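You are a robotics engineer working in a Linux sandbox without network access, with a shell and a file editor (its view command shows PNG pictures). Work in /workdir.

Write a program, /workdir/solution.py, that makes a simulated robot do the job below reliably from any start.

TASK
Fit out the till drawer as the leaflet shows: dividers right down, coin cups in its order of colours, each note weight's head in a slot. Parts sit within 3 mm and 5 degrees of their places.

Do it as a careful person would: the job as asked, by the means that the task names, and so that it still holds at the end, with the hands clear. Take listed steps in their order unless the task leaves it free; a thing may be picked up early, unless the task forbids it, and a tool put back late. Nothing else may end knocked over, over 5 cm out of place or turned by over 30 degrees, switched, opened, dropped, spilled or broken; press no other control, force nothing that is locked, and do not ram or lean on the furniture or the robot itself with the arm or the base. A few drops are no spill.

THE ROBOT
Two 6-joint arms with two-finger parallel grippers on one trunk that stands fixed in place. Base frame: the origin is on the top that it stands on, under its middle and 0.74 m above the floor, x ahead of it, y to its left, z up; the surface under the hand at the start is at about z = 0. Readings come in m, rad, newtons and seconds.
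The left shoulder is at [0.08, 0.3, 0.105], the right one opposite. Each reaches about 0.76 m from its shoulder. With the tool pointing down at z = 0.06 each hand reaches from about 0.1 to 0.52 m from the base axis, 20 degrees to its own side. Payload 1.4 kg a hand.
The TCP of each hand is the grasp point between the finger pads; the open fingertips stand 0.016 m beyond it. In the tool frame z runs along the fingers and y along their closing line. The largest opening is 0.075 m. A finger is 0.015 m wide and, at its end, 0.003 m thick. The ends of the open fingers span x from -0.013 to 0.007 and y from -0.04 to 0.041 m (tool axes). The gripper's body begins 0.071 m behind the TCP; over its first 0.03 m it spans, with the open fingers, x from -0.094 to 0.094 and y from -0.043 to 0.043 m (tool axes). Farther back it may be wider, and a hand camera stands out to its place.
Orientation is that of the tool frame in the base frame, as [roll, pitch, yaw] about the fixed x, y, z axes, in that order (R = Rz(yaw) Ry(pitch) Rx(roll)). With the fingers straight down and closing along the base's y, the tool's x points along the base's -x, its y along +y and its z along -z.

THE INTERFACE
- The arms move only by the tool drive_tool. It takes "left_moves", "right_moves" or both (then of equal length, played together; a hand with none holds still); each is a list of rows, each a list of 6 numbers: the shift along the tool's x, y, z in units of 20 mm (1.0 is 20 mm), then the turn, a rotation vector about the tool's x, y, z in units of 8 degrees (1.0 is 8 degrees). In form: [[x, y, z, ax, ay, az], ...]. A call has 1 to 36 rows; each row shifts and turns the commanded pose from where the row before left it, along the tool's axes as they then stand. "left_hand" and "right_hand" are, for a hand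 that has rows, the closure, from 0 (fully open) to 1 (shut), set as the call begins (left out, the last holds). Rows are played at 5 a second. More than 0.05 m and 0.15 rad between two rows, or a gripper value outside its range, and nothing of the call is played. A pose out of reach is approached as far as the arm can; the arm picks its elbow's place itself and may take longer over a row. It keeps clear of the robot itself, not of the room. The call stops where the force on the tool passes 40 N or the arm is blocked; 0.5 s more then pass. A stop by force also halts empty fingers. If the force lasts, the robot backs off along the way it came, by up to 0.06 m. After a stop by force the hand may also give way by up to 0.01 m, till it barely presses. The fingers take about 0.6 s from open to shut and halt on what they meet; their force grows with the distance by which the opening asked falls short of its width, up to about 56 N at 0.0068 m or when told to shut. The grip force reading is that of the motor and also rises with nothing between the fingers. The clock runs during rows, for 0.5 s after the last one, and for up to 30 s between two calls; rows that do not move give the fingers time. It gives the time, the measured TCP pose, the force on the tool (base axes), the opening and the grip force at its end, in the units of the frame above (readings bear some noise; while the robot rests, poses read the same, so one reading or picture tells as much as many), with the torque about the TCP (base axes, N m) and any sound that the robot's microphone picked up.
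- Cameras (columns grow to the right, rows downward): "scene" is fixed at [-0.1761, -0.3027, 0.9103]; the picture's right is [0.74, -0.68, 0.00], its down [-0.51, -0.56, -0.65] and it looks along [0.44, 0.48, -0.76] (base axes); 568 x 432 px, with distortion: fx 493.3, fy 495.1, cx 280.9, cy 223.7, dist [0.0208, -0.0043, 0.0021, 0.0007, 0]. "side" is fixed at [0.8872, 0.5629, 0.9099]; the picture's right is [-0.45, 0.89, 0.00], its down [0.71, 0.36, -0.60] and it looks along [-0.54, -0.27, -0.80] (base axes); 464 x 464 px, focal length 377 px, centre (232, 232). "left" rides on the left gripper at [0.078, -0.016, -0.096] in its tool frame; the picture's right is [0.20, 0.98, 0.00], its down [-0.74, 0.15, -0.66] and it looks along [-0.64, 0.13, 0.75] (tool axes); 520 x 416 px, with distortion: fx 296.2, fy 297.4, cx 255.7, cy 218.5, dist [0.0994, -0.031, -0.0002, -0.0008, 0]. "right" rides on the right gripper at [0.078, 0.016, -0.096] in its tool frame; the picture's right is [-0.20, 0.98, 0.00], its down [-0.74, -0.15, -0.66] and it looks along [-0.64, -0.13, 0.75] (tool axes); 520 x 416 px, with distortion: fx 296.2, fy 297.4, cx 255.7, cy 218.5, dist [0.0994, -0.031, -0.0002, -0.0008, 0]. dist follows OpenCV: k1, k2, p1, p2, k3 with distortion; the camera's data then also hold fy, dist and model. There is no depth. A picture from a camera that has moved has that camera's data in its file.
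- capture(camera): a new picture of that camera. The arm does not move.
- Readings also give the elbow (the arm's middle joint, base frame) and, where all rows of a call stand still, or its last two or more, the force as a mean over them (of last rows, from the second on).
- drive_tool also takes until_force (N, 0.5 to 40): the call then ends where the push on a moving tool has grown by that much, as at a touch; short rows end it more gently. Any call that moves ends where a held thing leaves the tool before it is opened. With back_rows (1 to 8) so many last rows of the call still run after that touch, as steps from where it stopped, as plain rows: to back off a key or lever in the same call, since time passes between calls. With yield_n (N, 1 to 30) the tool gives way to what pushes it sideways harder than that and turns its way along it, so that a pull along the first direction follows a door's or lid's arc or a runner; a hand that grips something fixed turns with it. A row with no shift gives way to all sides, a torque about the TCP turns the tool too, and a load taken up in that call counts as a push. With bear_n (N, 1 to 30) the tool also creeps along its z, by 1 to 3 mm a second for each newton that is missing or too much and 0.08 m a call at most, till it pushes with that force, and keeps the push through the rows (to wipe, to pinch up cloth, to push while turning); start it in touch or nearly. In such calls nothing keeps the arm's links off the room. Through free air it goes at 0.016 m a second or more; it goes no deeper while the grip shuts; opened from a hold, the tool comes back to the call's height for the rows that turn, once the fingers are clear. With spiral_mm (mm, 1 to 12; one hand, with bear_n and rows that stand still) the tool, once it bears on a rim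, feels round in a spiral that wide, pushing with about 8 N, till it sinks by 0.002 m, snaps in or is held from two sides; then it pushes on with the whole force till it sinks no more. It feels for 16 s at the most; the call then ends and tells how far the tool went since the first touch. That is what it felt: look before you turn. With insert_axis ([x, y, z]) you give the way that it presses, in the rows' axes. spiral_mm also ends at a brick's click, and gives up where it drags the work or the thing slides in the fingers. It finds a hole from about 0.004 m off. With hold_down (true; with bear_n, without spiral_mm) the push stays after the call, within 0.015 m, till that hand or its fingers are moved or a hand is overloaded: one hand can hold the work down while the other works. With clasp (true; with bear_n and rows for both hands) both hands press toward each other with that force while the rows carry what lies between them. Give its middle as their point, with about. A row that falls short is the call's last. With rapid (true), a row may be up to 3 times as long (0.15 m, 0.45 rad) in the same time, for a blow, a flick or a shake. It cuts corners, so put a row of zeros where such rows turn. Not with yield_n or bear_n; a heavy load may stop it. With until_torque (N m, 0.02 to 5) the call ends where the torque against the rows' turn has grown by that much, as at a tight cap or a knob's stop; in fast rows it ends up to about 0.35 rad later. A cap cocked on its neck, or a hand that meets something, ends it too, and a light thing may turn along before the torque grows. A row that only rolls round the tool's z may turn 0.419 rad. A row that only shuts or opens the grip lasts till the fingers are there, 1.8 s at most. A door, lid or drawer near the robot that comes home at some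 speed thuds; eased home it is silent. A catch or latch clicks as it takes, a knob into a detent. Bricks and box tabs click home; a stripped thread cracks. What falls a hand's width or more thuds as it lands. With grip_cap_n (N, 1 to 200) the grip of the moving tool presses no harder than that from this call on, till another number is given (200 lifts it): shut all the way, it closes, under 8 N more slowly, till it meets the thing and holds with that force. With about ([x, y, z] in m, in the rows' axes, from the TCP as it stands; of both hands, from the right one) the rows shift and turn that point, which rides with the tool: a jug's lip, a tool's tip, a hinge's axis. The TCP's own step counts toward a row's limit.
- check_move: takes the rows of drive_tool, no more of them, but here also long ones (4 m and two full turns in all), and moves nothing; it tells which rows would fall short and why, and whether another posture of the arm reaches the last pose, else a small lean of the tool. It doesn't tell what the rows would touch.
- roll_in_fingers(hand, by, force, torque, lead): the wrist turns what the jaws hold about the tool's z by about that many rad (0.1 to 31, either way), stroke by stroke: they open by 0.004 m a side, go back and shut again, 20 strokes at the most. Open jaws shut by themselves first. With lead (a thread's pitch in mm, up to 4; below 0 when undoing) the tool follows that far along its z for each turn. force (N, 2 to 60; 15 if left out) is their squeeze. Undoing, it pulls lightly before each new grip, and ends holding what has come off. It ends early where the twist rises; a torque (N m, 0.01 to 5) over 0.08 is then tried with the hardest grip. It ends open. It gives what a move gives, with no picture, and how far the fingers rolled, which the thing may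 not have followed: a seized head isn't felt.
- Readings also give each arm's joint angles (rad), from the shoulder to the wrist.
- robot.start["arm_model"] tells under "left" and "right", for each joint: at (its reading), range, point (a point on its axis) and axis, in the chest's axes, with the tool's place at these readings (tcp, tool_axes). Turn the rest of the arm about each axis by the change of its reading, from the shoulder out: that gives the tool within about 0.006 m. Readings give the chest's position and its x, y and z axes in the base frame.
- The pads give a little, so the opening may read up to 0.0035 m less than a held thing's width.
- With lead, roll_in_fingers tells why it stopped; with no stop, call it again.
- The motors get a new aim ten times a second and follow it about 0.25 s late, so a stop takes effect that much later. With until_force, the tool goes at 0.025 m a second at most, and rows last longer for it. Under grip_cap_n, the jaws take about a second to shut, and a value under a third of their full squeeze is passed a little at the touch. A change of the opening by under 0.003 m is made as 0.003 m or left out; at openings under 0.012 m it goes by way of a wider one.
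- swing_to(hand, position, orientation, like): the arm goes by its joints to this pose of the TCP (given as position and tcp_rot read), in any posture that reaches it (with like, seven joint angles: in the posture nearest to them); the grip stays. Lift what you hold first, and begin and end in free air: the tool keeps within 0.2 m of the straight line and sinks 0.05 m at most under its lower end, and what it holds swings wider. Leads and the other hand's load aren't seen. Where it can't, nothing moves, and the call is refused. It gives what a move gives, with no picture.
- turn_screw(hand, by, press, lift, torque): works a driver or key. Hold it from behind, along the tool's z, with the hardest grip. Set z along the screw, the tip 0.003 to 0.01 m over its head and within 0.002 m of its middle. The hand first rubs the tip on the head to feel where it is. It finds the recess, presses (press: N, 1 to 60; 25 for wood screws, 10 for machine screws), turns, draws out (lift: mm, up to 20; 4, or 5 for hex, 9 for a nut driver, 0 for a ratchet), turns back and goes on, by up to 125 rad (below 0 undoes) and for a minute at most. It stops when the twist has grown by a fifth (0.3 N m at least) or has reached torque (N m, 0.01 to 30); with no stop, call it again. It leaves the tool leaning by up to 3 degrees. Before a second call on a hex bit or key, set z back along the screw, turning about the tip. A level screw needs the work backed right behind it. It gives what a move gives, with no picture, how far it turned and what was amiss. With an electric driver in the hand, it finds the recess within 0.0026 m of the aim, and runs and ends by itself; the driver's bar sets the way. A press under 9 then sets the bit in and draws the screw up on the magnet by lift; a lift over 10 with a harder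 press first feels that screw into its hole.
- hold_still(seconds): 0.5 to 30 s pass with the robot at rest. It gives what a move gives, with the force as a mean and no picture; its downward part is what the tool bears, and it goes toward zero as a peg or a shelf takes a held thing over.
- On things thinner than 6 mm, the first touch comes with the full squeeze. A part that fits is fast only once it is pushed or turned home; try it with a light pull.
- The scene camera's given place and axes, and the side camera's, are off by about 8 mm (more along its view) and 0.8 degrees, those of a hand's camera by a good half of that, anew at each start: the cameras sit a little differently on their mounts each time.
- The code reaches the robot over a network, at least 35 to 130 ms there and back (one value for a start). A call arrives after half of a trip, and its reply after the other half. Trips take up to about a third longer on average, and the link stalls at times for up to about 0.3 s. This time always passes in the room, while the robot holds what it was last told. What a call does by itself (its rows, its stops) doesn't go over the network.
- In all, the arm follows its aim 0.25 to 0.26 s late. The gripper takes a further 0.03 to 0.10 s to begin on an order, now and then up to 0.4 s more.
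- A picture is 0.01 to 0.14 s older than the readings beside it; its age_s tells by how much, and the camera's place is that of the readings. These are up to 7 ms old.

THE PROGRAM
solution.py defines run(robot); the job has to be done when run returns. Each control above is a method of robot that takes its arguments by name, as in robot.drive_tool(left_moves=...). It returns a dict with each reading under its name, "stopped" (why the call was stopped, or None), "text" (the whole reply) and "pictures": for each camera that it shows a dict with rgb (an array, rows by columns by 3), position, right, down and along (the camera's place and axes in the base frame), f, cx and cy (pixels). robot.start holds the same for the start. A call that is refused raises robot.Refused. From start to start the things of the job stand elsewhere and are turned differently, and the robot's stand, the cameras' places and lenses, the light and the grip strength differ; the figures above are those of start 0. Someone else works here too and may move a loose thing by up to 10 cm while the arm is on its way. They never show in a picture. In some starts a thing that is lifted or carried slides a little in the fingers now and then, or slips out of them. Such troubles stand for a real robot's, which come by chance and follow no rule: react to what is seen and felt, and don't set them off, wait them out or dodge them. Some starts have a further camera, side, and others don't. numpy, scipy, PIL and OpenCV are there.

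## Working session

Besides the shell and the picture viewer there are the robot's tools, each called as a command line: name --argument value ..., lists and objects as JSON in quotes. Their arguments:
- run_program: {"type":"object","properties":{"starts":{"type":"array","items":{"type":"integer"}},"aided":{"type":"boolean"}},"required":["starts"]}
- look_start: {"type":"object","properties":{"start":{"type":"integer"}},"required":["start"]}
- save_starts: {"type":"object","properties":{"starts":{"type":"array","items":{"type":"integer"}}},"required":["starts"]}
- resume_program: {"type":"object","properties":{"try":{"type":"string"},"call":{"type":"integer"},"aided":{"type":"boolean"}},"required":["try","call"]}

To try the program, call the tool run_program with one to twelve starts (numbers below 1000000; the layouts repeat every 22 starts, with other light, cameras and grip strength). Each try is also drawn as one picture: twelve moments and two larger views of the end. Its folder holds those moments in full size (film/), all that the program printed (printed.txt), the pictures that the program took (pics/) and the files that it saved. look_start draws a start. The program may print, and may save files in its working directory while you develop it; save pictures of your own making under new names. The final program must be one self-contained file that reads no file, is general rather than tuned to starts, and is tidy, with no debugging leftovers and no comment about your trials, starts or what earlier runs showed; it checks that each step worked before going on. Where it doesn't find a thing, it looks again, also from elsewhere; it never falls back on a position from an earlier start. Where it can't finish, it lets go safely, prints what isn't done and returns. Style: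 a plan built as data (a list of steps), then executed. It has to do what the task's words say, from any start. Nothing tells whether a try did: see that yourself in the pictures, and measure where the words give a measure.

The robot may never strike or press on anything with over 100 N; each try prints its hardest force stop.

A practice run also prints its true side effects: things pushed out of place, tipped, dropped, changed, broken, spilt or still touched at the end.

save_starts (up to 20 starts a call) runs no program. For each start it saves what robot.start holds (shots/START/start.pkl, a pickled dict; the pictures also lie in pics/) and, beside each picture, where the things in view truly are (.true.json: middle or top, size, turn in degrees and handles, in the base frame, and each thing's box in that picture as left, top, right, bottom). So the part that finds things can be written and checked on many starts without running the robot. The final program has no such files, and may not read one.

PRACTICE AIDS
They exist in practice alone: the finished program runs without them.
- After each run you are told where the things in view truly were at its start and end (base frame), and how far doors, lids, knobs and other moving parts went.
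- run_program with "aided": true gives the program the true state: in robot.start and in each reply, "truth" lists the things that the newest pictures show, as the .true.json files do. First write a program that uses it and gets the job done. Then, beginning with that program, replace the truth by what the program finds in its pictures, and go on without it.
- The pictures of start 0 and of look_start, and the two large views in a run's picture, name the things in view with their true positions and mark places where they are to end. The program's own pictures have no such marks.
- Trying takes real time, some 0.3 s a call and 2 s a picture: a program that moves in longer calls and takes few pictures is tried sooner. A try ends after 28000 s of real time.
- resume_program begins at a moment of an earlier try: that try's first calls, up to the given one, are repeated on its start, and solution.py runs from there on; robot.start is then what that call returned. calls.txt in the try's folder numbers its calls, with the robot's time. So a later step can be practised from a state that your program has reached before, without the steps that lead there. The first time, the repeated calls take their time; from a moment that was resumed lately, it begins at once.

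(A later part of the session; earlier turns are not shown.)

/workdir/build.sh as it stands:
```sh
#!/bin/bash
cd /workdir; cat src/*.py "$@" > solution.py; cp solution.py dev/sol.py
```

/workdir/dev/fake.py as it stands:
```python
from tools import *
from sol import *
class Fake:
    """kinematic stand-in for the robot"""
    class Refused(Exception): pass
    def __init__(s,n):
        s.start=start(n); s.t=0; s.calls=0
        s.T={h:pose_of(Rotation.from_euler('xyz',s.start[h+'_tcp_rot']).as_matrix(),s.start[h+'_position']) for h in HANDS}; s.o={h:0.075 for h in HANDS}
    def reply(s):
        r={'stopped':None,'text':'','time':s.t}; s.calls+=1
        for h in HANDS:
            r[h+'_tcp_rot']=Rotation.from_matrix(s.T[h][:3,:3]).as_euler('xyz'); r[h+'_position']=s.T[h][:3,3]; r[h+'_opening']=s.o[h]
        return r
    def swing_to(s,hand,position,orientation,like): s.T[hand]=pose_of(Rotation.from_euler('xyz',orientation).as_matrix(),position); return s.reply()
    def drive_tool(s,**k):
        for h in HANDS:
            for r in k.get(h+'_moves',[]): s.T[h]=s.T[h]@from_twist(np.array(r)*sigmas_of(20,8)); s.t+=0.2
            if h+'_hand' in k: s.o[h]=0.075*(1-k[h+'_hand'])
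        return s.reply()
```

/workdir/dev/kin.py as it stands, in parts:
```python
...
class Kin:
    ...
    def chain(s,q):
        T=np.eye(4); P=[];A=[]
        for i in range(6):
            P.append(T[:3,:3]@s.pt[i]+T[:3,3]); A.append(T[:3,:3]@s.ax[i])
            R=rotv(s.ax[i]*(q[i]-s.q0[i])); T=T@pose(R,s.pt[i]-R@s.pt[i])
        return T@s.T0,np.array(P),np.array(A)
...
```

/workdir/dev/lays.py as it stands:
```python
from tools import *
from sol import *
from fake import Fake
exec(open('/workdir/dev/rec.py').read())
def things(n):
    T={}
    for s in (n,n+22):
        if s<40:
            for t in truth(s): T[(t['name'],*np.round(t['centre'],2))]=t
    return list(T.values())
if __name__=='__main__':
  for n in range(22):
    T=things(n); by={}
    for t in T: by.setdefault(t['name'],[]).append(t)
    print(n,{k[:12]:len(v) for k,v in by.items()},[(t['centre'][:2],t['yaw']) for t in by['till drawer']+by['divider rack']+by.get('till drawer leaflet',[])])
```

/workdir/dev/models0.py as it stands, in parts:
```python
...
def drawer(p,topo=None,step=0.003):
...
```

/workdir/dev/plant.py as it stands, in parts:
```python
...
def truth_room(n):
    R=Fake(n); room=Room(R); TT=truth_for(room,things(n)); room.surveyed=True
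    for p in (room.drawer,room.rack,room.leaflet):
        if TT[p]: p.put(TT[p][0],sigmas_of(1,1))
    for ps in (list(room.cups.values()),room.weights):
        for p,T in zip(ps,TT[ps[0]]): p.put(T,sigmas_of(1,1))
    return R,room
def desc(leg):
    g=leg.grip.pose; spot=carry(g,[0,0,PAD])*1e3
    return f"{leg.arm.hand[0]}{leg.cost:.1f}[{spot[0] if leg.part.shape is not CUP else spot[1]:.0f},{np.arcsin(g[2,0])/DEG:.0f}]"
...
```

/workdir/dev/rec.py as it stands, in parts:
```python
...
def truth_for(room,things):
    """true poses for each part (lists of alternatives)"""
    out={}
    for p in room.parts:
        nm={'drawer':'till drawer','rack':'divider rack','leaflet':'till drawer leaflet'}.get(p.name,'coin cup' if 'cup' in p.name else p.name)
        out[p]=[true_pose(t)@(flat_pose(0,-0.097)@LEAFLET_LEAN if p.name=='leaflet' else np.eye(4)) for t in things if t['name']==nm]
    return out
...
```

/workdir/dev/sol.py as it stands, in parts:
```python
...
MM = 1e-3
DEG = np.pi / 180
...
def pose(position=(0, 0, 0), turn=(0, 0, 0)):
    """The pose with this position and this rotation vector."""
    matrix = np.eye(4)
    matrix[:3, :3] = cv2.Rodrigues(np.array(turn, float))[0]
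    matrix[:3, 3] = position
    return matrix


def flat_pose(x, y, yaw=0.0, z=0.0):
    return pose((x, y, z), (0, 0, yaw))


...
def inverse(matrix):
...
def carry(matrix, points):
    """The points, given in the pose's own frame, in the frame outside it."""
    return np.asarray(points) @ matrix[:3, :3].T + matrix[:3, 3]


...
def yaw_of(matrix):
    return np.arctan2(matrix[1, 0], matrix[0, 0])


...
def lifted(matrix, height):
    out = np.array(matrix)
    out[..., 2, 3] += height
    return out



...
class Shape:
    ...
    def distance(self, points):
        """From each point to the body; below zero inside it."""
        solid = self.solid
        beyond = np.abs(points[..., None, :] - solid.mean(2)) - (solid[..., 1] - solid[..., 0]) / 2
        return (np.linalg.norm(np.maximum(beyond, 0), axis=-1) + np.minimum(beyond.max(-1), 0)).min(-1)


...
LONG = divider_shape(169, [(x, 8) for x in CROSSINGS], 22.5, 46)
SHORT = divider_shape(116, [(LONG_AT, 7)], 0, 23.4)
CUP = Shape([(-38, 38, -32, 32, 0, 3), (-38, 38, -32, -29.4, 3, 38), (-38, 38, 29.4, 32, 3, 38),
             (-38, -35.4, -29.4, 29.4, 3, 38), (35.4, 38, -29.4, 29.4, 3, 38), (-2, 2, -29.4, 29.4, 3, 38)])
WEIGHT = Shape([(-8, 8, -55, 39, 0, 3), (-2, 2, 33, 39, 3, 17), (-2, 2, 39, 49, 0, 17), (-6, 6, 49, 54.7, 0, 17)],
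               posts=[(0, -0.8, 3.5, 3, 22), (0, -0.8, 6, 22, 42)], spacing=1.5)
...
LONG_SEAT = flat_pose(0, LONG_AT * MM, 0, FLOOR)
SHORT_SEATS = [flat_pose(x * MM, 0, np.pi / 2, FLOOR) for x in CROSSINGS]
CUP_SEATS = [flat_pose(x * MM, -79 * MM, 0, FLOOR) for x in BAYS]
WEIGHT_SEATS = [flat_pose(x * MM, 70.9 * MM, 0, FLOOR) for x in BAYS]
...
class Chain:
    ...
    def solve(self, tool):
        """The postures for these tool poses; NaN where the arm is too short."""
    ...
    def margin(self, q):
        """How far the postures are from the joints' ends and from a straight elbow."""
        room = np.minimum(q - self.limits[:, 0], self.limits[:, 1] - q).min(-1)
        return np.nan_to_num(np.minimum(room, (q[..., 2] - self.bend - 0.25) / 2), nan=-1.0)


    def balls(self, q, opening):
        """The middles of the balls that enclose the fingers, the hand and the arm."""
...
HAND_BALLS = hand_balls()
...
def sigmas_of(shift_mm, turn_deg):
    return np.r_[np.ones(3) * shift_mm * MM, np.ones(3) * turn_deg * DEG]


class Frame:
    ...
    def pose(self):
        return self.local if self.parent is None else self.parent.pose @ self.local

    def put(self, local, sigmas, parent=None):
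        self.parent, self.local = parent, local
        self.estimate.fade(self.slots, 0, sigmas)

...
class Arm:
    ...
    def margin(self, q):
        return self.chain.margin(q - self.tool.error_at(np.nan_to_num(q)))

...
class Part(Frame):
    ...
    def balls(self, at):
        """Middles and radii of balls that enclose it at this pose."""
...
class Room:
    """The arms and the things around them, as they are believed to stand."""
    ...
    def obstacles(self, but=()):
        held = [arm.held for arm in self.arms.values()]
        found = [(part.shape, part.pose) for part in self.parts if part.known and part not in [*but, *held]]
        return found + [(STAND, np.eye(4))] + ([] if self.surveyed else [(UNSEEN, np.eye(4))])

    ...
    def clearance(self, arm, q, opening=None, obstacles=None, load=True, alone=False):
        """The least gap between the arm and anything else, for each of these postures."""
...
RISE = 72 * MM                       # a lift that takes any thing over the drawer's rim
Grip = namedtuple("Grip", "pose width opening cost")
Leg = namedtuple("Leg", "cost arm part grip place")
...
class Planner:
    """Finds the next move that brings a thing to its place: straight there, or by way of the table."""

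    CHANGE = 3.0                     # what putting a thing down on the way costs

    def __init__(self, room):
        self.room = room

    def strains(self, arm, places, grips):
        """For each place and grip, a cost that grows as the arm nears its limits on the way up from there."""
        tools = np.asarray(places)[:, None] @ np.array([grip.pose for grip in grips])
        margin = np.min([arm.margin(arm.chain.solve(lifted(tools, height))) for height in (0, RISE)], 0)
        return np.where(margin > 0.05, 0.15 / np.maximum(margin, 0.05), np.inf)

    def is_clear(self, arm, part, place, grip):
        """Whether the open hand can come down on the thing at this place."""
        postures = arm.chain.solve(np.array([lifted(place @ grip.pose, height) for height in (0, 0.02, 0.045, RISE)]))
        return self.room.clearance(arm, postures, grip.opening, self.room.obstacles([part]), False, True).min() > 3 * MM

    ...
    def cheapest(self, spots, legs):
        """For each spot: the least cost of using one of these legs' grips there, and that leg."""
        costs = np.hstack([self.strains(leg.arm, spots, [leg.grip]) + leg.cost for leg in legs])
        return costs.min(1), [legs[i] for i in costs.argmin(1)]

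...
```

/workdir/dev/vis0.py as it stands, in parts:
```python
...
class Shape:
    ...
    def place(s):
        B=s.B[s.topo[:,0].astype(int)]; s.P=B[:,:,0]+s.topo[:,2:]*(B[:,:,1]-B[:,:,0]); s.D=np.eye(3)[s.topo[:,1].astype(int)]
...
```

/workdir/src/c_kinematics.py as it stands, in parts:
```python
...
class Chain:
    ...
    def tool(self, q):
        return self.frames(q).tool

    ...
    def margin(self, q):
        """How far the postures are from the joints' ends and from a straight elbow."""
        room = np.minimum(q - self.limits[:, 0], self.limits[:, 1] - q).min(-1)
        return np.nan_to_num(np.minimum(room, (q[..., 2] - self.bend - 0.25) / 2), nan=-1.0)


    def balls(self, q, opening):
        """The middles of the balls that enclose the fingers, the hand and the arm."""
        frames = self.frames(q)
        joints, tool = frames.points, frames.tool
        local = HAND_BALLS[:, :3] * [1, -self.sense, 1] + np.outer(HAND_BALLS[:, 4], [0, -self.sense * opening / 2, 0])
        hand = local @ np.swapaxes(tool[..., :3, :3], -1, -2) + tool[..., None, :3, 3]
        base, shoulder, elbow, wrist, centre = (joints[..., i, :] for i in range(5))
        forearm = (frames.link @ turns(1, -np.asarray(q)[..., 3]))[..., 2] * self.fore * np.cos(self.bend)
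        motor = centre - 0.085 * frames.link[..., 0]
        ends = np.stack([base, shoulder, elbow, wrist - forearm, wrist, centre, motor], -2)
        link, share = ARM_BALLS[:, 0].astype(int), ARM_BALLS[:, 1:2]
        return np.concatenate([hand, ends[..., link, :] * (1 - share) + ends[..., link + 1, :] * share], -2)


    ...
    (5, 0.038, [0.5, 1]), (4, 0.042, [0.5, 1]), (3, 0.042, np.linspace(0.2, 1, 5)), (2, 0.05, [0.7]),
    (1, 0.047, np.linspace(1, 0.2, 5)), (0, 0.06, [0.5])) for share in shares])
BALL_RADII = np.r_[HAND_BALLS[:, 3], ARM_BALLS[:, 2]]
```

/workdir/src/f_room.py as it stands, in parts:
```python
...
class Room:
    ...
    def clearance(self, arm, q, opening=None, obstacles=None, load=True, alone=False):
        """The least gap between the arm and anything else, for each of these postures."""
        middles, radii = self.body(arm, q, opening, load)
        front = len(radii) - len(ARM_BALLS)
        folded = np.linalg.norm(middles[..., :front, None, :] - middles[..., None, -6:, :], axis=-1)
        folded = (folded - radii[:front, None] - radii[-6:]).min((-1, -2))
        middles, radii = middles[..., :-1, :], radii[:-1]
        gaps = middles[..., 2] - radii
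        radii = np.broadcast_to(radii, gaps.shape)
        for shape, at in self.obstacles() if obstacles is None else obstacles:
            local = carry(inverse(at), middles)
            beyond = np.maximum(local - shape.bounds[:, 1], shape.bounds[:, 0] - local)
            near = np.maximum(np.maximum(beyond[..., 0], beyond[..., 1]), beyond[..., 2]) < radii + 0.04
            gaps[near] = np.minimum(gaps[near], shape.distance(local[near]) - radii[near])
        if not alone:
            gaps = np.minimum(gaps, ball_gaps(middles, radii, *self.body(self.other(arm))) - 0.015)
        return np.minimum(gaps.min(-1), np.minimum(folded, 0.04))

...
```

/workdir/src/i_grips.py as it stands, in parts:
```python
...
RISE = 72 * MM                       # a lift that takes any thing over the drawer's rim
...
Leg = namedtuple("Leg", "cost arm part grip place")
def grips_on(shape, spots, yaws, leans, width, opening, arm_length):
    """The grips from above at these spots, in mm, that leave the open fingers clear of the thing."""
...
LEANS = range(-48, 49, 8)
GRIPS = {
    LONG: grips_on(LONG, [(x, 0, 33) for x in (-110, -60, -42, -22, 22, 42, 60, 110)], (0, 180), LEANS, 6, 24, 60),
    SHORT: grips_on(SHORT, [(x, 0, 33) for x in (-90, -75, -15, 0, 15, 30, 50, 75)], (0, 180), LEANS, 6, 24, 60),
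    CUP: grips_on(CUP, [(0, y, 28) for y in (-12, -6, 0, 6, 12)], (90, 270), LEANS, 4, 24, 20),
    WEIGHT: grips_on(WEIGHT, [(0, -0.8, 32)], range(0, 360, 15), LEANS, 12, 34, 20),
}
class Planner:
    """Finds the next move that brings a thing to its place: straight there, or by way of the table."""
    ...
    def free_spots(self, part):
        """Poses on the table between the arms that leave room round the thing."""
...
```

View /workdir/dev/m.png

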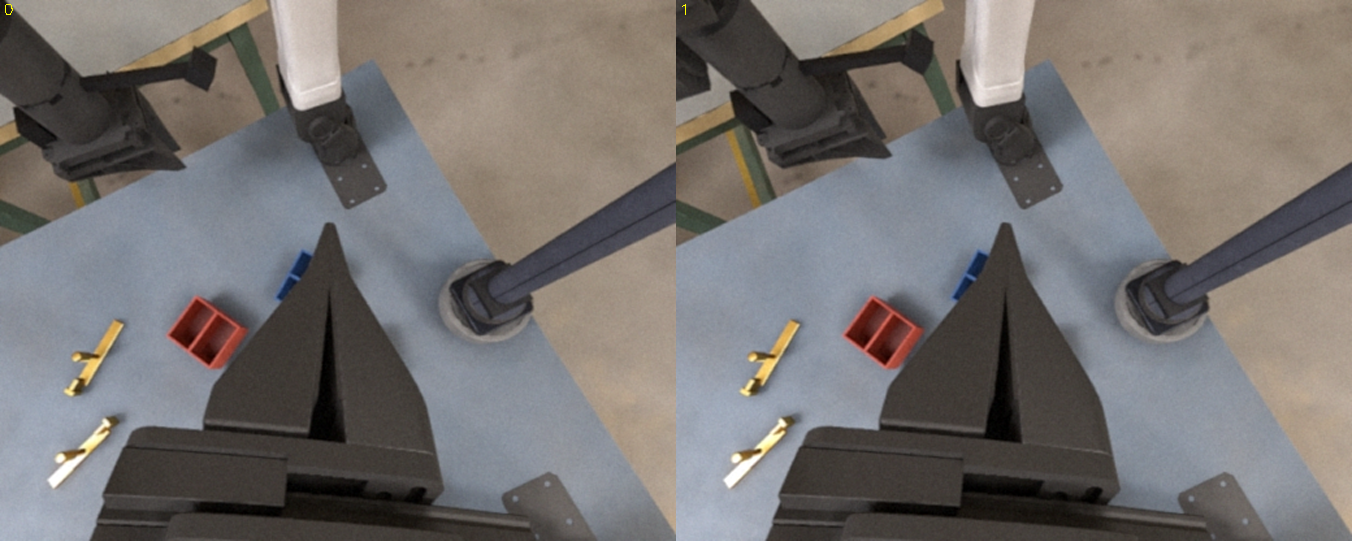

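```bash
cd /workdir && python - <<'E'
p='src/c_kinematics.py'; s=open(p).read()
s=s.replace('''        """How far the postures are from the joints' ends and from a straight elbow."""
        room = np.minimum(q - self.limits[:, 0], self.limits[:, 1] - q).min(-1)
        return np.nan_to_num(np.minimum(room, (q[..., 2] - self.bend - 0.25) / 2), nan=-1.0)

''','''        """How far the postures are from the joints' ends, a straight elbow, and the camera meeting the shoulder."""
        frames = self.frames(q)
        camera = frames.tool[..., :3, :] @ np.array([0.082, 0, -0.104, 1])
        rooms = [np.minimum(q - self.limits[:, 0], self.limits[:, 1] - q).min(-1), (q[..., 2] - self.bend - 0.25) / 2,
                 8 * (np.linalg.norm(camera - frames.points[..., 1, :], axis=-1) - 0.073)]
        return np.nan_to_num(np.min(rooms, 0), nan=-1.0)
''')
s=s.replace("ends = np.stack([base, shoulder,","ends = np.stack([base * [1, 1, 0], shoulder,")
s=s.replace("base, shoulder, elbow, wrist, centre = (","base, shoulder, elbow, wrist, centre = (")
s=s.replace("(1, 0.047, np.linspace(1, 0.2, 5)), (0, 0.06, [0.5]))","(1, 0.045, np.linspace(1, 0, 6)), (0, 0.05, [0.45]))")
open(p,'w').write(s)
p='src/f_room.py'; s=open(p).read()
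s=s.replace("middles[..., None, -6:, :]","middles[..., None, -7:, :]").replace("radii[-6:]).min((-1, -2))","radii[-7:]).min((-1, -2)) + 5 * MM")
open(p,'w').write(s)
p='src/i_grips.py'; s=open(p).read()
s=s.replace("[(0, y, 28) for y in (-12, -6, 0, 6, 12)]","[(0, y, 29) for y in (-16, -8, 0, 8, 16)]")
open(p,'w').write(s)
E
./build.sh dev/rec.py; cd dev; time python plant.py
```

```text
{'L': 154, 'S': 166, 'C': 54, 'W': 310}
0 5s l3.0[-22,-32] l1.0[0,-16] l1.1[0,-16] l1.5[-15,-24] | r5.5[0,-16]>l1.1[0,-16] l0.9[0,-8] l1.5[0,-16] l0.9[0,-16] | l3.2[0,-32] l1.5[0,-24] r6.3[0,-32]>l0.9[0,-16] r5.4[0,-16]>l1.0[0,-16]
1 5s l4.7[-42,-24] l1.2[-15,-16] l1.6[-15,-16] l1.8[-15,-24] | l2.3[0,-32] FAIL no hand can place the yellow cup r6.3[0,-0]>l2.0[8,-0] l1.0[0,-16] | l1.5[0,-16] l1.6[0,-24] r7.8[0,-48]>l0.9[0,-16] r5.1[0,-16]>l0.9[0,-16]
2 3s l1.6[-22,-24] l1.4[-15,-16] l4.1[-75,-32] l6.2[0,-0]>r1.1[0,-16] | r1.1[0,-16] r0.9[0,-8] r1.9[-8,-0] r1.5[-8,-0] | r1.2[0,-16] r2.1[0,-32] r1.3[0,-16] r8.4[0,-48]>r1.3[0,-16]
3 5s l1.4[-22,16] l0.9[0,-8] l1.0[0,-16] l1.1[0,-16] | r6.1[0,-8]>l1.4[0,-8] l3.0[-8,-0] r2.2[0,-24] r1.1[0,-16] | l3.2[0,-32] r8.0[0,-48]>l1.2[0,-16] r5.4[0,-8]>l1.0[0,-16] r7.3[0,-40]>r1.5[0,-24]
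4 6s l1.3[-22,-16] l1.3[0,-8] l1.3[0,-8] l1.9[0,-8] | r5.8[0,-8]>l1.3[0,-16] l1.1[0,-16] l1.9[0,-24] l1.3[0,-16] | l1.3[0,-16] l6.7[0,-40]>l0.9[0,-16] r6.7[0,-40]>l1.0[0,-16] r6.3[0,-32]>l1.2[0,-8]
5 3s l1.1[22,-16] l0.9[0,-16] l0.9[0,-16] l1.1[0,-16] | FAIL no way to bring the red cup to its place FAIL no hand can take the yellow cup r1.6[0,-8] r0.9[0,-8] | r7.1[0,-32]>l1.5[0,-24] r4.5[0,-24] r1.3[0,-16] r2.2[0,-32]
6 3s l1.1[22,-16] l0.9[0,-16] l0.9[0,-16] l1.0[0,-16] | FAIL no way to bring the red cup to its place FAIL no hand can take the yellow cup r1.1[0,-8] r0.9[0,-8] | r6.7[0,-16]>l1.5[0,-24] r1.9[0,-24] r1.6[0,-24] r1.3[0,-16]
7 4s l1.1[22,-16] l0.9[0,-16] l0.9[0,-16] l1.0[0,-16] | FAIL no way to bring the red cup to its place l2.4[0,-24] r6.4[-8,8]>r1.6[0,-16] r1.1[0,-8] | l2.6[0,-32] r8.2[0,-48]>l1.2[0,-16] r1.6[0,-24] r1.1[0,-16]
8 2s l1.5[-22,-24] l1.4[0,-16] r3.7[-75,-32] r5.9[-75,-40] | r1.2[0,-16] r0.9[0,-8] r0.9[0,-8] r1.4[-8,-0] | r6.4[0,-24]>l1.3[0,-16] r1.4[0,-16] r1.2[0,-16] r1.9[0,-32]
9 6s l1.4[-22,-16] l0.9[0,-16] l0.9[0,-16] l1.0[0,-16] | FAIL no way to bring the red cup to its place l2.5[0,-16] r2.7[0,-32] r1.2[0,-16] | r5.6[0,-16]>l1.1[0,-16] r5.3[0,-16]>l1.0[0,-16] r5.3[0,-8]>l1.1[0,-16] r1.7[0,-24]
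10 4s l1.6[-22,-16] l1.1[0,-8] l1.2[0,-8] l1.5[0,-16] | r6.8[0,-24]>l1.7[0,-8] l1.2[0,-8] l4.6[8,-40] l1.7[0,-8] | l1.8[0,-24] l1.0[0,-16] l1.8[0,-32] r6.9[0,-40]>l1.1[0,-16]
11 2s l1.1[22,-16] l1.3[30,-8] l1.4[15,-8] l2.0[15,-24] | r1.8[0,-16] r3.1[-16,8] r1.0[0,-8] r1.0[0,-8] | r1.9[0,-32] r1.3[0,-16] r1.5[0,-24] r1.4[0,-16]
12 3s l2.0[-22,-16] l0.9[0,-16] l1.0[0,-16] l1.1[0,-16] | l1.9[0,-32] l0.9[0,-8] r5.1[0,-16]>l0.8[0,-8] l0.9[0,-16] | l1.6[0,-24] l3.0[0,-32] l2.9[0,-32] r7.2[0,-40]>l1.2[0,-16]
13 3s l1.3[22,-16] l0.9[0,-16] l0.9[0,-16] l1.0[0,-16] | r6.0[0,-8]>l1.1[0,-8] l3.5[-8,-8] FAIL no hand can take the blue cup l1.2[0,-16] | l4.5[0,-32] l2.3[0,-32] r5.9[0,-24]>l0.9[0,-16] r2.4[0,-32]
14 5s l1.3[22,-16] l0.9[0,-8] l1.0[0,-16] l1.0[0,-16] | r7.7[0,-8]>l3.0[-16,8] l4.0[-16,-48] r3.6[8,-24] r1.1[0,-16] | r5.5[0,-16]>l1.0[0,-16] r5.5[0,-16]>l1.0[0,-16] r2.0[0,-32] r1.3[0,-24]
15 4s l1.6[-22,-24] l1.4[0,-24] r4.1[-75,-32] l6.1[0,-0]>r1.1[0,-16] | r1.1[0,-8] r1.1[0,-8] r0.9[0,-8] r1.2[0,-8] | r1.2[0,-16] r1.4[0,-16] r7.5[0,-40]>r1.3[0,-16] r6.9[0,-32]>r1.2[0,-16]
16 5s l1.2[-22,-16] l1.3[0,-8] l1.2[0,-8] l1.5[0,-16] | l2.6[8,-24] l1.2[0,-16] l1.2[0,-16] l1.6[0,-16] | l3.0[0,-32] l2.2[0,-32] r6.0[0,-32]>l0.9[0,-16] r5.4[0,-16]>l1.0[0,-16]
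17 4s l2.7[-22,-24] l1.1[0,-16] l1.2[-15,-16] l1.5[0,-24] | r6.7[0,-16]>l1.4[0,-16] l1.2[0,-8] l1.9[0,-8] l1.0[0,-16] | l1.7[0,-24] l1.9[0,-32] l1.6[0,-24] r6.6[0,-40]>l0.9[0,-16]
18 5s l1.3[22,-16] l0.9[0,-8] l1.0[0,-16] l1.1[0,-16] | r7.2[0,-8]>l2.3[8,-0] r5.0[-8,-40] r1.4[0,-16] r1.0[0,-16] | r6.5[0,-32]>l0.9[0,-16] r6.0[0,-24]>l0.9[0,-16] r3.0[0,-32] r1.6[0,-24]
19 5s l1.2[-22,-16] l0.9[0,-16] l0.9[0,-16] l1.0[0,-16] | FAIL no way to bring the red cup to its place l2.7[0,-32] r1.6[0,-16] r1.0[0,-8] | r5.7[0,-16]>l1.0[0,-16] r3.1[0,-32] r6.1[0,-16]>l1.1[0,-16] r1.4[0,-16]
20 9s l2.0[-22,16] l6.4[0,-16]>l1.4[0,-0] l6.5[0,-16]>l1.4[0,-0] l3.8[-75,-8] | r5.5[0,-16]>l1.0[0,-16] l0.9[0,-16] l2.0[0,-32] l1.1[0,-16] | l7.0[0,-40]>l1.1[0,-8] l6.3[0,-32]>l1.1[0,-16] r6.7[0,-40]>l1.0[0,-16] r5.4[0,-24]>l0.9[0,-16]
21 2s l2.2[-22,-24] l1.1[0,-16] l1.2[-15,-16] l1.5[-15,-24] | FAIL no hand can place the red cup l2.1[-8,-0] l2.2[0,-32] l1.1[0,-16] | l2.0[0,-24] l2.3[0,-32] l2.7[0,-32] r7.7[0,-48]>l0.9[0,-16]
real	1m33.670s
user	1m32.727s
sys	0m1.010s
```

```bash
cd /workdir && python - <<'E'
p='src/i_grips.py'; s=open(p).read()
s=s.replace("(90, 270), LEANS, 4, 24, 20),","(90, 270), LEANS, 4, 24, 20)\n    + grips_on(CUP, [(x, 0, 24) for x in (-6, 6)], (0, 180), LEANS, 64, 75, 8),")
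open(p,'w').write(s)
E
./build.sh dev/rec.py; cd dev;  cat > t.py <<'E'
from plant import *
print([desc(Leg(0,type('A',(),{'hand':'l'}),type('P',(),{'shape':CUP}),g,0)) for g in GRIPS[CUP] if g.pose[0,1]<-0.5])
for n,part,pl in ((1,'yellow',1),(21,'red',0),(7,'red',0)):
    R,room=truth_room(n); P=Planner(room); c=room.cups[part]; place=c.pose if pl is None else room.drawer.pose@CUP_SEATS[pl]
    for p,seat in zip(room.dividers,[LONG_SEAT]+SHORT_SEATS): p.put(seat,sigmas_of(1,1),room.drawer)
    print(n,part,place[:3,3],yaw_of(place)/DEG)
    for a in [room.arms['left']]:
        G=GRIPS[CUP]; T=place@np.array([g.pose for g in G]); m=np.array([a.margin(a.chain.solve(lifted(T,h))) for h in (0,RISE)])
        for k in np.argsort(-m.min(0))[:8]:
            q=a.chain.solve(np.array([lifted(T[k],h) for h in (0,RISE)])); print('  ',a.hand,desc(Leg(0,a,c,G[k],0)),m[:,k],room.clearance(a,q,0.024,room.obstacles([c]),False,True)*1e3,room.clearance(a,q,0.024,[],False,True)*1e3)
for n in (5,9,19):
    R,room=truth_room(n); P=Planner(room); c=room.cups['red']; S,cr=P.free_spots(c); print(n,sorted({(round(s[0,3]*100),round(s[1,3]*100)) for s in S}))
E
python t.py
```

```text
['l0.0[-16,-16]', 'l0.0[-16,-8]', 'l0.0[-16,-0]', 'l0.0[-16,8]', 'l0.0[-16,16]', 'l0.0[-8,-40]', 'l0.0[-8,-32]', 'l0.0[-8,-24]', 'l0.0[-8,-16]', 'l0.0[-8,-8]', 'l0.0[-8,-0]', 'l0.0[-8,8]', 'l0.0[0,-48]', 'l0.0[0,-40]', 'l0.0[0,-32]', 'l0.0[0,-24]', 'l0.0[0,-16]', 'l0.0[0,-8]', 'l0.0[0,-0]', 'l0.0[8,-48]', 'l0.0[8,-40]', 'l0.0[8,-32]', 'l0.0[8,-24]', 'l0.0[8,-16]', 'l0.0[8,-8]', 'l0.0[16,-48]', 'l0.0[16,-40]']
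1 yellow [0.223 0.348 0.008] -88.0
   left l0.0[0,-16] [0.544 0.241] [ 0.65  37.848] [21.444 40.   ]
   left l0.0[0,-8] [0.545 0.241] [ 0.65  38.033] [21.651 40.   ]
   left l0.0[0,-8] [0.531 0.226] [ 0.65  38.033] [21.651 40.   ]
   left l0.0[0,-0] [0.533 0.225] [-3.19  38.345] [22. 40.]
   left l0.0[0,-24] [0.526 0.222] [ 0.65  37.795] [21.385 40.   ]
   left l0.0[0,-16] [0.522 0.219] [ 0.65  37.848] [21.444 40.   ]
   left l0.0[0,-0] [0.525 0.217] [ 0.65  38.345] [22. 40.]
   left l0.0[0,16] [0.533 0.211] [-6.47  37.848] [21.444 40.   ]
21 red [0.216 0.363 0.008] -83.0
   left l0.0[0,-16] [0.545 0.242] [ 0.65  37.848] [21.444 40.   ]
   left l0.0[0,-8] [0.545 0.241] [-1.14  38.033] [21.651 40.   ]
   left l0.0[0,-8] [0.53  0.226] [ 0.65  38.033] [21.651 40.   ]
   left l0.0[0,-0] [0.532 0.224] [-6.    38.345] [22. 40.]
   left l0.0[0,-24] [0.528 0.223] [ 0.65  37.795] [21.385 40.   ]
   left l0.0[0,-16] [0.522 0.219] [ 0.65  37.848] [21.444 40.   ]
   left l0.0[0,-0] [0.524 0.216] [ 0.65  38.345] [22. 40.]
   left l0.0[0,16] [0.532 0.209] [-6.47  37.848] [21.444 40.   ]
7 red [0.208 0.262 0.008] -90.0
   left l0.0[0,-8] [0.516 0.213] [ 0.65  33.971] [21.651 40.   ]
   left l0.0[0,-16] [0.508 0.209] [ 0.65  33.128] [21.444 40.   ]
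   left l0.0[0,-0] [0.508 0.2  ] [-3.19  35.004] [22. 40.]
   left l0.0[0,-8] [0.498 0.197] [ 0.65  33.528] [21.651 40.   ]
   left l0.0[0,-0] [0.498 0.191] [ 0.65 34.48] [22. 40.]
   left l0.0[0,-16] [0.484 0.185] [ 0.65  32.838] [21.444 40.   ]
   left l0.0[0,-24] [0.484 0.183] [ 0.65  32.639] [21.385 40.   ]
   left l0.0[0,8] [0.488 0.176] [-8.71  36.071] [21.651 40.   ]
5 [(26, -30), (29, -30), (32, -30), (44, 27)]
9 [(35, -30), (35, -27), (38, -30), (38, -27), (41, -30), (44, -30), (44, -27)]
19 [(23, -30), (26, -30), (26, -27), (29, -30), (29, -27), (32, -30)]
```

```bash
cd /workdir/dev;  cat > t.py <<'E'
from plant import *
for n,part,pl in ((1,'yellow',1),(21,'red',0),(7,'red',0)):
    R,room=truth_room(n); P=Planner(room); c=room.cups[part]; place=c.pose if pl is None else room.drawer.pose@CUP_SEATS[pl]
    for p,seat in zip(room.dividers,[LONG_SEAT]+SHORT_SEATS): p.put(seat,sigmas_of(1,1),room.drawer)
    print(n,part,place[:3,3],yaw_of(place)/DEG)
    for a in [room.arms['left']]:
        G=[g for g in GRIPS[CUP] if g.width<0.01]; T=place@np.array([g.pose for g in G]); m=np.array([a.margin(a.chain.solve(lifted(T,h))) for h in (0,RISE)])
        for k in np.argsort(-m.min(0))[:8]:
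            q=a.chain.solve(np.array([lifted(T[k],h) for h in (0,RISE)])); print('  ',a.hand,desc(Leg(0,a,c,G[k],0)),m[:,k],room.clearance(a,q,0.024,room.obstacles([c]),False,True)*1e3,room.clearance(a,q,0.024,[],False,True)*1e3)
E
python t.py
```

```text
1 yellow [0.223 0.348 0.008] -88.0
   left l0.0[0,-0] [0.171 0.232] [ 1.083 20.57 ] [ 5.989 20.57 ]
   left l0.0[-8,8] [0.253 0.146] [ 0.6   19.435] [ 7.144 19.435]
   left l0.0[-16,8] [0.206 0.141] [ 1.112 15.152] [ 1.112 15.152]
   left l0.0[-8,-0] [0.124 0.224] [ 0.077 16.218] [ 0.077 16.218]
   left l0.0[8,-8] [0.096 0.325] [-3.221 22.638] [-3.221 22.638]
   left l0.0[-16,-0] [0.079 0.215] [-5.741 11.957] [-5.741 11.957]
   left l0.0[-16,16] [0.335 0.067] [-1.833 20.162] [10.622 20.162]
   left l0.0[0,-8] [0.047 0.314] [-9.828 18.037] [-9.828 18.037]
21 red [0.216 0.363 0.008] -83.0
   left l0.0[0,-0] [0.168 0.231] [ 1.083 20.052] [ 5.253 20.052]
   left l0.0[-8,8] [0.249 0.145] [ 0.6   18.915] [ 6.373 18.915]
   left l0.0[-16,8] [0.203 0.141] [ 0.397 14.682] [ 0.397 14.682]
   left l0.0[-8,-0] [0.121 0.223] [-0.598 15.751] [-0.598 15.751]
   left l0.0[8,-8] [0.093 0.323] [-3.962 22.131] [-3.962 22.131]
   left l0.0[-16,-0] [0.077 0.214] [-6.341 11.55 ] [-6.341 11.55 ]
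   left l0.0[-16,16] [0.331 0.067] [-1.833 19.624] [ 9.81  19.624]
   left l0.0[0,-8] [0.045 0.312] [-10.458  17.608] [-10.458  17.608]
7 red [0.208 0.262 0.008] -90.0
   left l0.0[-8,8] [0.148 0.134] [ 0.6   24.896] [10.743 24.896]
   left l0.0[-16,8] [0.106 0.127] [ 5.293 21.654] [ 6.204 21.654]
   left l0.0[0,-0] [0.065 0.213] [ 1.083 26.364] [10.363 26.364]
   left l0.0[-16,16] [0.231 0.061] [-1.833 24.961] [13.095 24.961]
   left l0.0[-8,-0] [0.023 0.203] [ 5.997 23.084] [ 5.997 23.084]
   left l0.0[-16,-0] [-0.015  0.192] [ 1.942 20.007] [ 1.942 20.007]
   left l0.0[8,-8] [-0.016  0.299] [-0.402 27.243] [ 1.186 27.243]
   left l0.0[0,-8] [-0.059  0.286] [-3.112 23.944] [-3.112 23.944]
```

```bash
cd /workdir && cat > src/i_grips.py <<'E'


# ---------------------------------------------------------------- choosing grips, and places to change them

PAD = 6 * MM                         # the middle of the finger pads lies this far beyond the TCP
RISE = 72 * MM                       # a lift that takes any thing over the drawer's rim
Grip = namedtuple("Grip", "pose width opening cost")
Leg = namedtuple("Leg", "cost arm part grip place final")


def grips_on(shape, spots, yaws, width, opening):
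    """The grips from above that leave the open fingers clear.  A spot is x, y and z in mm, and a cost."""
    fingers = HAND_BALLS[:, :3] + np.outer(HAND_BALLS[:, 4], [0, opening * MM / 2, 0])
    grips = []
    for (*spot, cost), yaw, lean in itertools.product(spots, yaws, range(-48, 49, 8)):
        grip = pose(np.multiply(spot, MM), (0, 0, yaw * DEG)) @ pose(turn=(0, np.pi + lean * DEG, 0)) @ pose((0, 0, -PAD))
        if (shape.distance(carry(grip, fingers)) - HAND_BALLS[:, 3]).min() > 2 * MM:
            grips.append(Grip(grip, width * MM, opening * MM, cost + (lean / 30) ** 2))
    return grips


GRIPS = {
    LONG: grips_on(LONG, [(x, 0, 33, (x / 60) ** 2) for x in (-110, -60, -42, -22, 22, 42, 60, 110)], (0, 180), 6, 24),
    SHORT: grips_on(SHORT, [(x, 0, 33, (x / 50) ** 2) for x in (-90, -75, -15, 0, 15, 30, 50, 75)], (0, 180), 6, 24),
    CUP: grips_on(CUP, [(0, y, z, (y / 20) ** 2 + (z - 29) / 6) for y in range(-15, 16, 5) for z in (29, 35)], (90, 270), 4, 24)
    + grips_on(CUP, [(x, 0, 24, 1) for x in (-6, 6)], (0, 180), 64, 75),
    WEIGHT: grips_on(WEIGHT, [(0, -0.8, 32, 0)], range(0, 360, 15), 12, 34),
}


class Planner:
    """Finds the next move that brings a thing to its place: straight there, or by way of the table."""

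    CHANGE = 3.0                     # what putting a thing down on the way costs

    def __init__(self, room):
        self.room = room

    def strains(self, arm, places, grips):
        """For each place and grip, a cost that grows as the arm nears its limits on the way up from there."""
        tools = np.asarray(places)[:, None] @ np.array([grip.pose for grip in grips])
        margin = np.min([arm.margin(arm.chain.solve(lifted(tools, height))) for height in (0, RISE)], 0)
        return np.where(margin > 0.05, 0.15 / np.maximum(margin, 0.05), np.inf)

    def is_clear(self, leg, place):
        """Whether the open hand can come down on the thing at this place."""
        tools = np.array([lifted(place @ leg.grip.pose, height) for height in (0, 0.02, 0.045, RISE)])
        return self.room.clearance(leg.arm, leg.arm.chain.solve(tools), leg.grip.opening,
                                   self.room.obstacles([leg.part]), load=False, alone=True).min() > 2.5 * MM

    def options(self, part, places):
        """The legs that end at one of these places, with any arm and grip that can be used there."""
        legs, grips = [], GRIPS[part.shape]
        for arm in self.room.arms.values():
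            costs = self.strains(arm, places, grips) + [grip.cost for grip in grips]
            legs += [Leg(costs[i, k], arm, part, grips[k], places[i], True) for i, k in np.argwhere(costs < np.inf)]
        return [leg for leg in legs if self.is_clear(leg, leg.place)]

    def free_spots(self, part):
        """Poses on the table between the arms that leave room round the thing, and a cost for crowding."""
        spots = np.array([flat_pose(*spot) for spot in itertools.product(
            np.arange(0.11, 0.48, 0.025), np.arange(-0.35, 0.36, 0.025), np.arange(0, 360, 20) * DEG)])
        local, radii = part.balls(np.eye(4))
        middles = local @ np.swapaxes(spots[:, :3, :3], 1, 2) + spots[:, None, :3, 3]
        gaps = np.min([shape.distance(carry(inverse(at), middles)) for shape, at in self.room.obstacles([part])]
                      + [np.linalg.norm(middles[..., :2] - arm.chain.base[:2], axis=-1) - 0.11
                         for arm in self.room.arms.values()], 0)
        gaps = np.minimum(gaps - radii, middles[..., 0] - 0.06).min(1)
        return spots[gaps > 0.01], 0.02 / gaps[gaps > 0.01]

    def cheapest(self, spots, legs):
        """For each spot: the least cost of using one of these legs' grips there, and that leg."""
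        legs = sorted(legs, key=lambda leg: leg.cost)[:80]
        costs = np.hstack([self.strains(leg.arm, spots, [leg.grip]) + leg.cost for leg in legs])
        return costs.min(1), [legs[i] for i in costs.argmin(1)]

    def next_leg(self, part, goals):
        """The first leg of the best way to one of the goals, with the cost of the whole way, or None."""
        picks, puts = self.options(part, [part.pose]), self.options(part, goals)
        ways = [put._replace(cost=pick.cost + put.cost - put.grip.cost) for pick in picks for put in puts
                if pick.arm is put.arm and pick.grip is put.grip]
        if picks and puts and all(way.cost > 2 * self.CHANGE for way in ways):
            spots, crowding = self.free_spots(part)
            (first_costs, firsts), (second_costs, seconds) = self.cheapest(spots, picks), self.cheapest(spots, puts)
            costs = first_costs + second_costs + crowding + self.CHANGE
            ways += itertools.islice((
                firsts[i]._replace(cost=costs[i], place=spots[i], final=False) for i in np.argsort(costs)[:300]
                if costs[i] < np.inf and self.is_clear(firsts[i], spots[i]) and self.is_clear(seconds[i], spots[i])), 1)
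        return min(ways, key=lambda way: way.cost, default=None)
E
cat > dev/plant.py <<'E'
from lays import *
def truth_room(n,seed=0):
    R=Fake(n); room=Room(R); TT=truth_for(room,things(n)); room.surveyed=True; rg=np.random.default_rng(seed)
    for p in (room.drawer,room.rack,room.leaflet):
        if TT[p]: p.put(TT[p][0],sigmas_of(1,1))
    for ps in (list(room.cups.values()),room.weights):
        for p,T in zip(ps,rg.permutation(TT[ps[0]])): p.put(T,sigmas_of(1,1))
    return R,room
def desc(leg):
    g=leg.grip.pose; spot=carry(g,[0,0,PAD])*1e3
    return f"{leg.arm.hand[0]}{leg.cost:.1f}[{spot[0] if leg.part.shape is not CUP else spot[1]:.0f},{np.arcsin(g[2,0])/DEG:.0f}{'O' if leg.grip.width>0.05 else ''}]"
if __name__=='__main__':
  for n in range(int(sys.argv[1]),22,2):
    R,room=truth_room(n,int(sys.argv[2])); P=Planner(room); out=[]; t=time.time()
    F=flat_pose(0,0,np.pi)
    for stage in ([(room.dividers[0],[LONG_SEAT])],[(d,SHORT_SEATS) for d in room.dividers[1:]],[(c,[s]) for c,s in zip(room.cups.values(),CUP_SEATS)],[(w,WEIGHT_SEATS) for w in room.weights]):
        taken=[]
        for k in range(12):
            if not stage: break
            legs=[P.next_leg(p,[room.drawer.pose@s@f for s in seats if not any(np.allclose(s[:3,3],u) for u in taken) for f in ([np.eye(4),F] if p.shape in (LONG,CUP) else [np.eye(4)])]) for p,seats in stage]
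            legs=[l for l in legs if l]
            if not legs: out.append('FAIL %d'%len(stage)); break
            leg=min(legs,key=lambda l:l.cost); out.append(desc(leg)+(' ' if leg.final else '>')); leg.part.put(leg.place,sigmas_of(1,1))
            if leg.final: taken.append((inverse(room.drawer.pose)@leg.place)[:3,3]); stage=[j for j in stage if j[0] is not leg.part]
        out.append('| ')
    print(n,f'{time.time()-t:.0f}s',''.join(out),flush=True)
E
./build.sh dev/rec.py; cd dev; export OMP_NUM_THREADS=1 OPENBLAS_NUM_THREADS=1; (python plant.py 0 0 > p0.txt &  python plant.py 1 0 > p1.txt; wait); sort -n p0.txt p1.txt
```

```text
0 37s l3.0[-22,-32] | l1.0[0,-16] l1.1[0,-16] l1.5[-15,-24] | l0.9[0,-16] l0.9[0,-8] l1.1[0,-16] r4.9[0,-16]>l0.9[0,-8] | l1.5[0,-24] l2.4[0,-32] r5.4[0,-16]>l1.0[0,-16] r6.4[0,-32]>l1.0[0,-16] | 
1 33s l4.7[-42,-24] | l1.2[-15,-16] l1.4[0,-24] l2.1[-15,-24] | l1.0[0,-16] l1.1[0,-16] l1.6[5,-0] r6.6[0,-16]>l2.4[0,-0] | l1.2[0,-16] l1.6[0,-24] r5.0[0,-16]>l0.9[0,-16] r7.9[0,-48]>l0.9[0,-16] | 
2 13s l1.6[-22,-24] | l1.4[0,-24] l4.5[-75,-32] l6.2[0,-0]>r1.1[0,-16] | r0.9[0,-8] r1.1[0,-16] r1.3[-5,-0] r1.9[-5,-0] | r0.9[0,-16] r1.3[0,-16] r2.0[0,-32] r8.6[0,-48]>l1.6[0,-24] | 
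3 37s l1.4[-22,16] | l0.9[0,-8] l1.0[0,-16] l1.1[0,-16] | r1.1[0,-16] r2.0[0,-24] r5.3[0,-8]>l1.1[0,-16] r6.0[0,-8]>l1.3[0,-8] | r1.4[0,-24] r5.1[0,-16]>l0.9[0,-16] r6.9[0,-40]>l0.9[0,-16] r8.0[0,-48]>l1.1[0,-16] | 
4 46s l1.3[-22,-16] | l1.2[0,-8] l1.4[0,-8] l1.9[0,-8] | l1.1[5,-8] l1.3[0,-16] l2.1[0,-24] r5.1[0,-8]>l1.1[0,-16] | l1.1[0,-16] r6.1[0,-32]>l1.0[0,-16] l6.7[0,-40]>l1.0[0,-16] r7.0[0,-40]>l1.3[0,-16] | 
5 24s l1.1[22,-16] | l0.9[0,-16] l0.9[0,-16] l1.1[0,-16] | r0.9[0,-8] r2.0[0,-24] r6.1[0,-0]>l0.9[0,-8] r6.5[0,-8O]>r1.1[0,-8] | r1.1[0,-16] r1.7[0,-24] r2.0[0,-32] r6.7[0,-32]>l0.9[0,-16] | 
6 25s l1.1[22,-16] | l0.9[0,-16] l0.9[0,-16] l1.0[0,-16] | r0.9[0,-8] r2.0[0,-24] r6.6[0,-0O]>r1.1[0,-8] r6.8[0,-8]>l2.2[0,-24] | r1.2[0,-16] r1.4[0,-24] r2.1[0,-32] r6.7[0,-16]>l1.4[0,-24] | 
7 24s l1.1[22,-16] | l0.9[0,-16] l0.9[0,-16] l1.0[0,-16] | r1.1[0,-8] r1.6[0,-16] r5.6[0,-8]>l1.2[0,-16] r8.2[-5,8]>l3.1[-15,8] | r1.1[0,-16] r1.6[0,-24] l2.7[0,-32] r7.9[0,-48]>l1.1[0,-16] | 
8 11s l1.5[-22,-24] | l1.3[0,-16] r3.4[-15,-24] r5.1[-75,-32] | r0.9[0,-8] r1.0[0,-16] r1.1[0,-16] r1.3[-5,-0] | r1.1[0,-16] r1.4[0,-16] r1.9[0,-32] r6.3[0,-24]>l1.4[0,-16] | 
9 33s l1.4[-22,-16] | l0.9[0,-16] l0.9[0,-16] l1.0[0,-16] | r1.2[0,-16] l2.2[0,-16] r5.5[0,-8]>l1.2[0,-8] r6.1[0,-8]>l1.7[-5,-0] | r1.3[0,-16] r2.2[0,-32] r5.2[0,-8]>l1.0[0,-16] r5.6[0,-16]>l0.9[0,-16] | 
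10 17s l1.6[-22,-16] | l1.1[0,-8] l1.2[0,-8] l1.5[0,-16] | l1.2[0,-8] l1.7[0,-8] r4.5[-5,-40] r4.7[15,-48] | l1.0[0,-16] l1.5[0,-24] l1.9[0,-32] r6.7[0,-40]>l0.9[0,-8] | 
11 13s l1.1[22,-16] | l1.0[0,-8] l1.5[15,-8] l3.1[50,-24] | r1.0[0,-8] r1.2[0,-8] r1.7[0,-24] r2.2[-15,8] | r0.9[0,-16] r1.0[0,-16] r1.6[0,-24] r2.2[0,-32] | 
12 26s l2.0[-22,-16] | l0.9[0,-16] l1.0[0,-16] l1.1[0,-16] | l0.9[0,-16] l0.9[0,-8] l2.0[0,-32] r5.0[0,-16]>l0.9[0,-16] | l1.4[0,-24] l2.7[0,-32] l2.8[0,-32] r7.3[0,-40]>l1.2[0,-16] | 
13 24s l1.3[22,-16] | l0.9[0,-16] l0.9[0,-16] l1.0[0,-16] | l1.2[0,-16] r2.8[0,-24] l5.4[-15,-48] l8.8[0,-40O]>l1.5[0,-8] | r1.5[0,-24] l2.5[0,-32] r5.3[0,-16]>l0.9[0,-16] r5.9[0,-24]>l0.9[0,-16] | 
14 25s l1.3[22,-16] | l0.9[0,-8] l1.0[0,-16] l1.0[0,-16] | r1.1[0,-16] r2.8[5,-40] r5.5[0,-8]>l1.1[0,-16] r8.0[0,-0]>l2.8[15,8] | r1.3[0,-24] r2.0[0,-32] l4.3[0,-32] r5.5[0,-16]>l1.1[0,-16] | 
15 16s l1.6[-22,-24] | l1.4[0,-24] r4.0[-75,-24] r5.7[-75,-32] | r1.0[0,-8] r1.0[0,-8] r1.1[0,-8] r1.2[5,-8] | r0.9[0,-16] r1.2[0,-16] r7.1[0,-32]>l1.5[0,-24] r7.6[0,-40]>r1.5[0,-16] | 
16 30s l1.2[-22,-16] | l1.1[0,-8] l1.3[0,-8] l1.5[0,-16] | l1.2[5,-8] l1.4[0,-16] l1.6[0,-16] l2.2[0,-32] | l1.9[0,-32] l2.2[0,-32] r5.3[0,-16]>l1.0[0,-8] r6.1[0,-32]>l1.1[0,-16] | 
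17 24s l2.7[-22,-24] | l1.1[0,-16] l1.2[-15,-16] l1.5[0,-24] | l1.0[0,-16] l1.2[0,-16] l1.3[5,-0] r5.9[-5,8]>l1.2[5,-8] | l1.5[0,-24] l1.6[0,-24] l1.8[0,-32] r6.6[0,-40]>l0.9[0,-16] | 
18 36s l1.3[22,-16] | l0.9[0,-8] l1.0[0,-16] l1.1[0,-16] | r1.0[0,-16] r2.4[5,-32] r5.6[0,-8]>l1.1[0,-16] r6.1[0,-8]>l1.3[-5,-0] | r1.6[0,-24] r2.9[0,-32] r5.8[0,-24]>l0.9[0,-16] r6.5[0,-32]>l0.9[0,-16] | 
19 29s l1.2[-22,-16] | l0.9[0,-16] l0.9[0,-16] l1.0[0,-16] | r1.0[0,-8] r1.5[0,-16] r3.4[5,-40] r6.7[0,-8]>l1.8[5,-0] | r1.1[0,-16] r2.5[0,-32] r5.5[0,-16]>l0.9[0,-16] r5.8[0,-16]>l0.9[0,-16] | 
20 46s l2.0[-22,16] | l4.5[-75,-8] l6.6[0,-16]>l1.5[0,-0] l6.6[0,-16]>l1.5[0,-0] | l0.9[0,-16] l1.1[0,-16] l2.0[0,-32] r4.9[0,-16]>l0.9[0,-16] | l2.3[0,-32] r4.6[0,-32] r6.6[0,-40]>l1.0[0,-16] l7.2[0,-40]>l1.2[0,-8] | 
21 29s l2.2[-22,-24] | l1.0[0,-16] l1.2[-15,-16] l1.7[0,-24] | l1.1[0,-16] l1.1[0,-8] r6.1[0,-16]>l1.9[-5,-0] r6.8[0,-8]>l2.5[0,-0] | l1.8[0,-32] l2.3[0,-32] l2.7[0,-32] r7.7[0,-48]>l0.8[0,-16] | 
```

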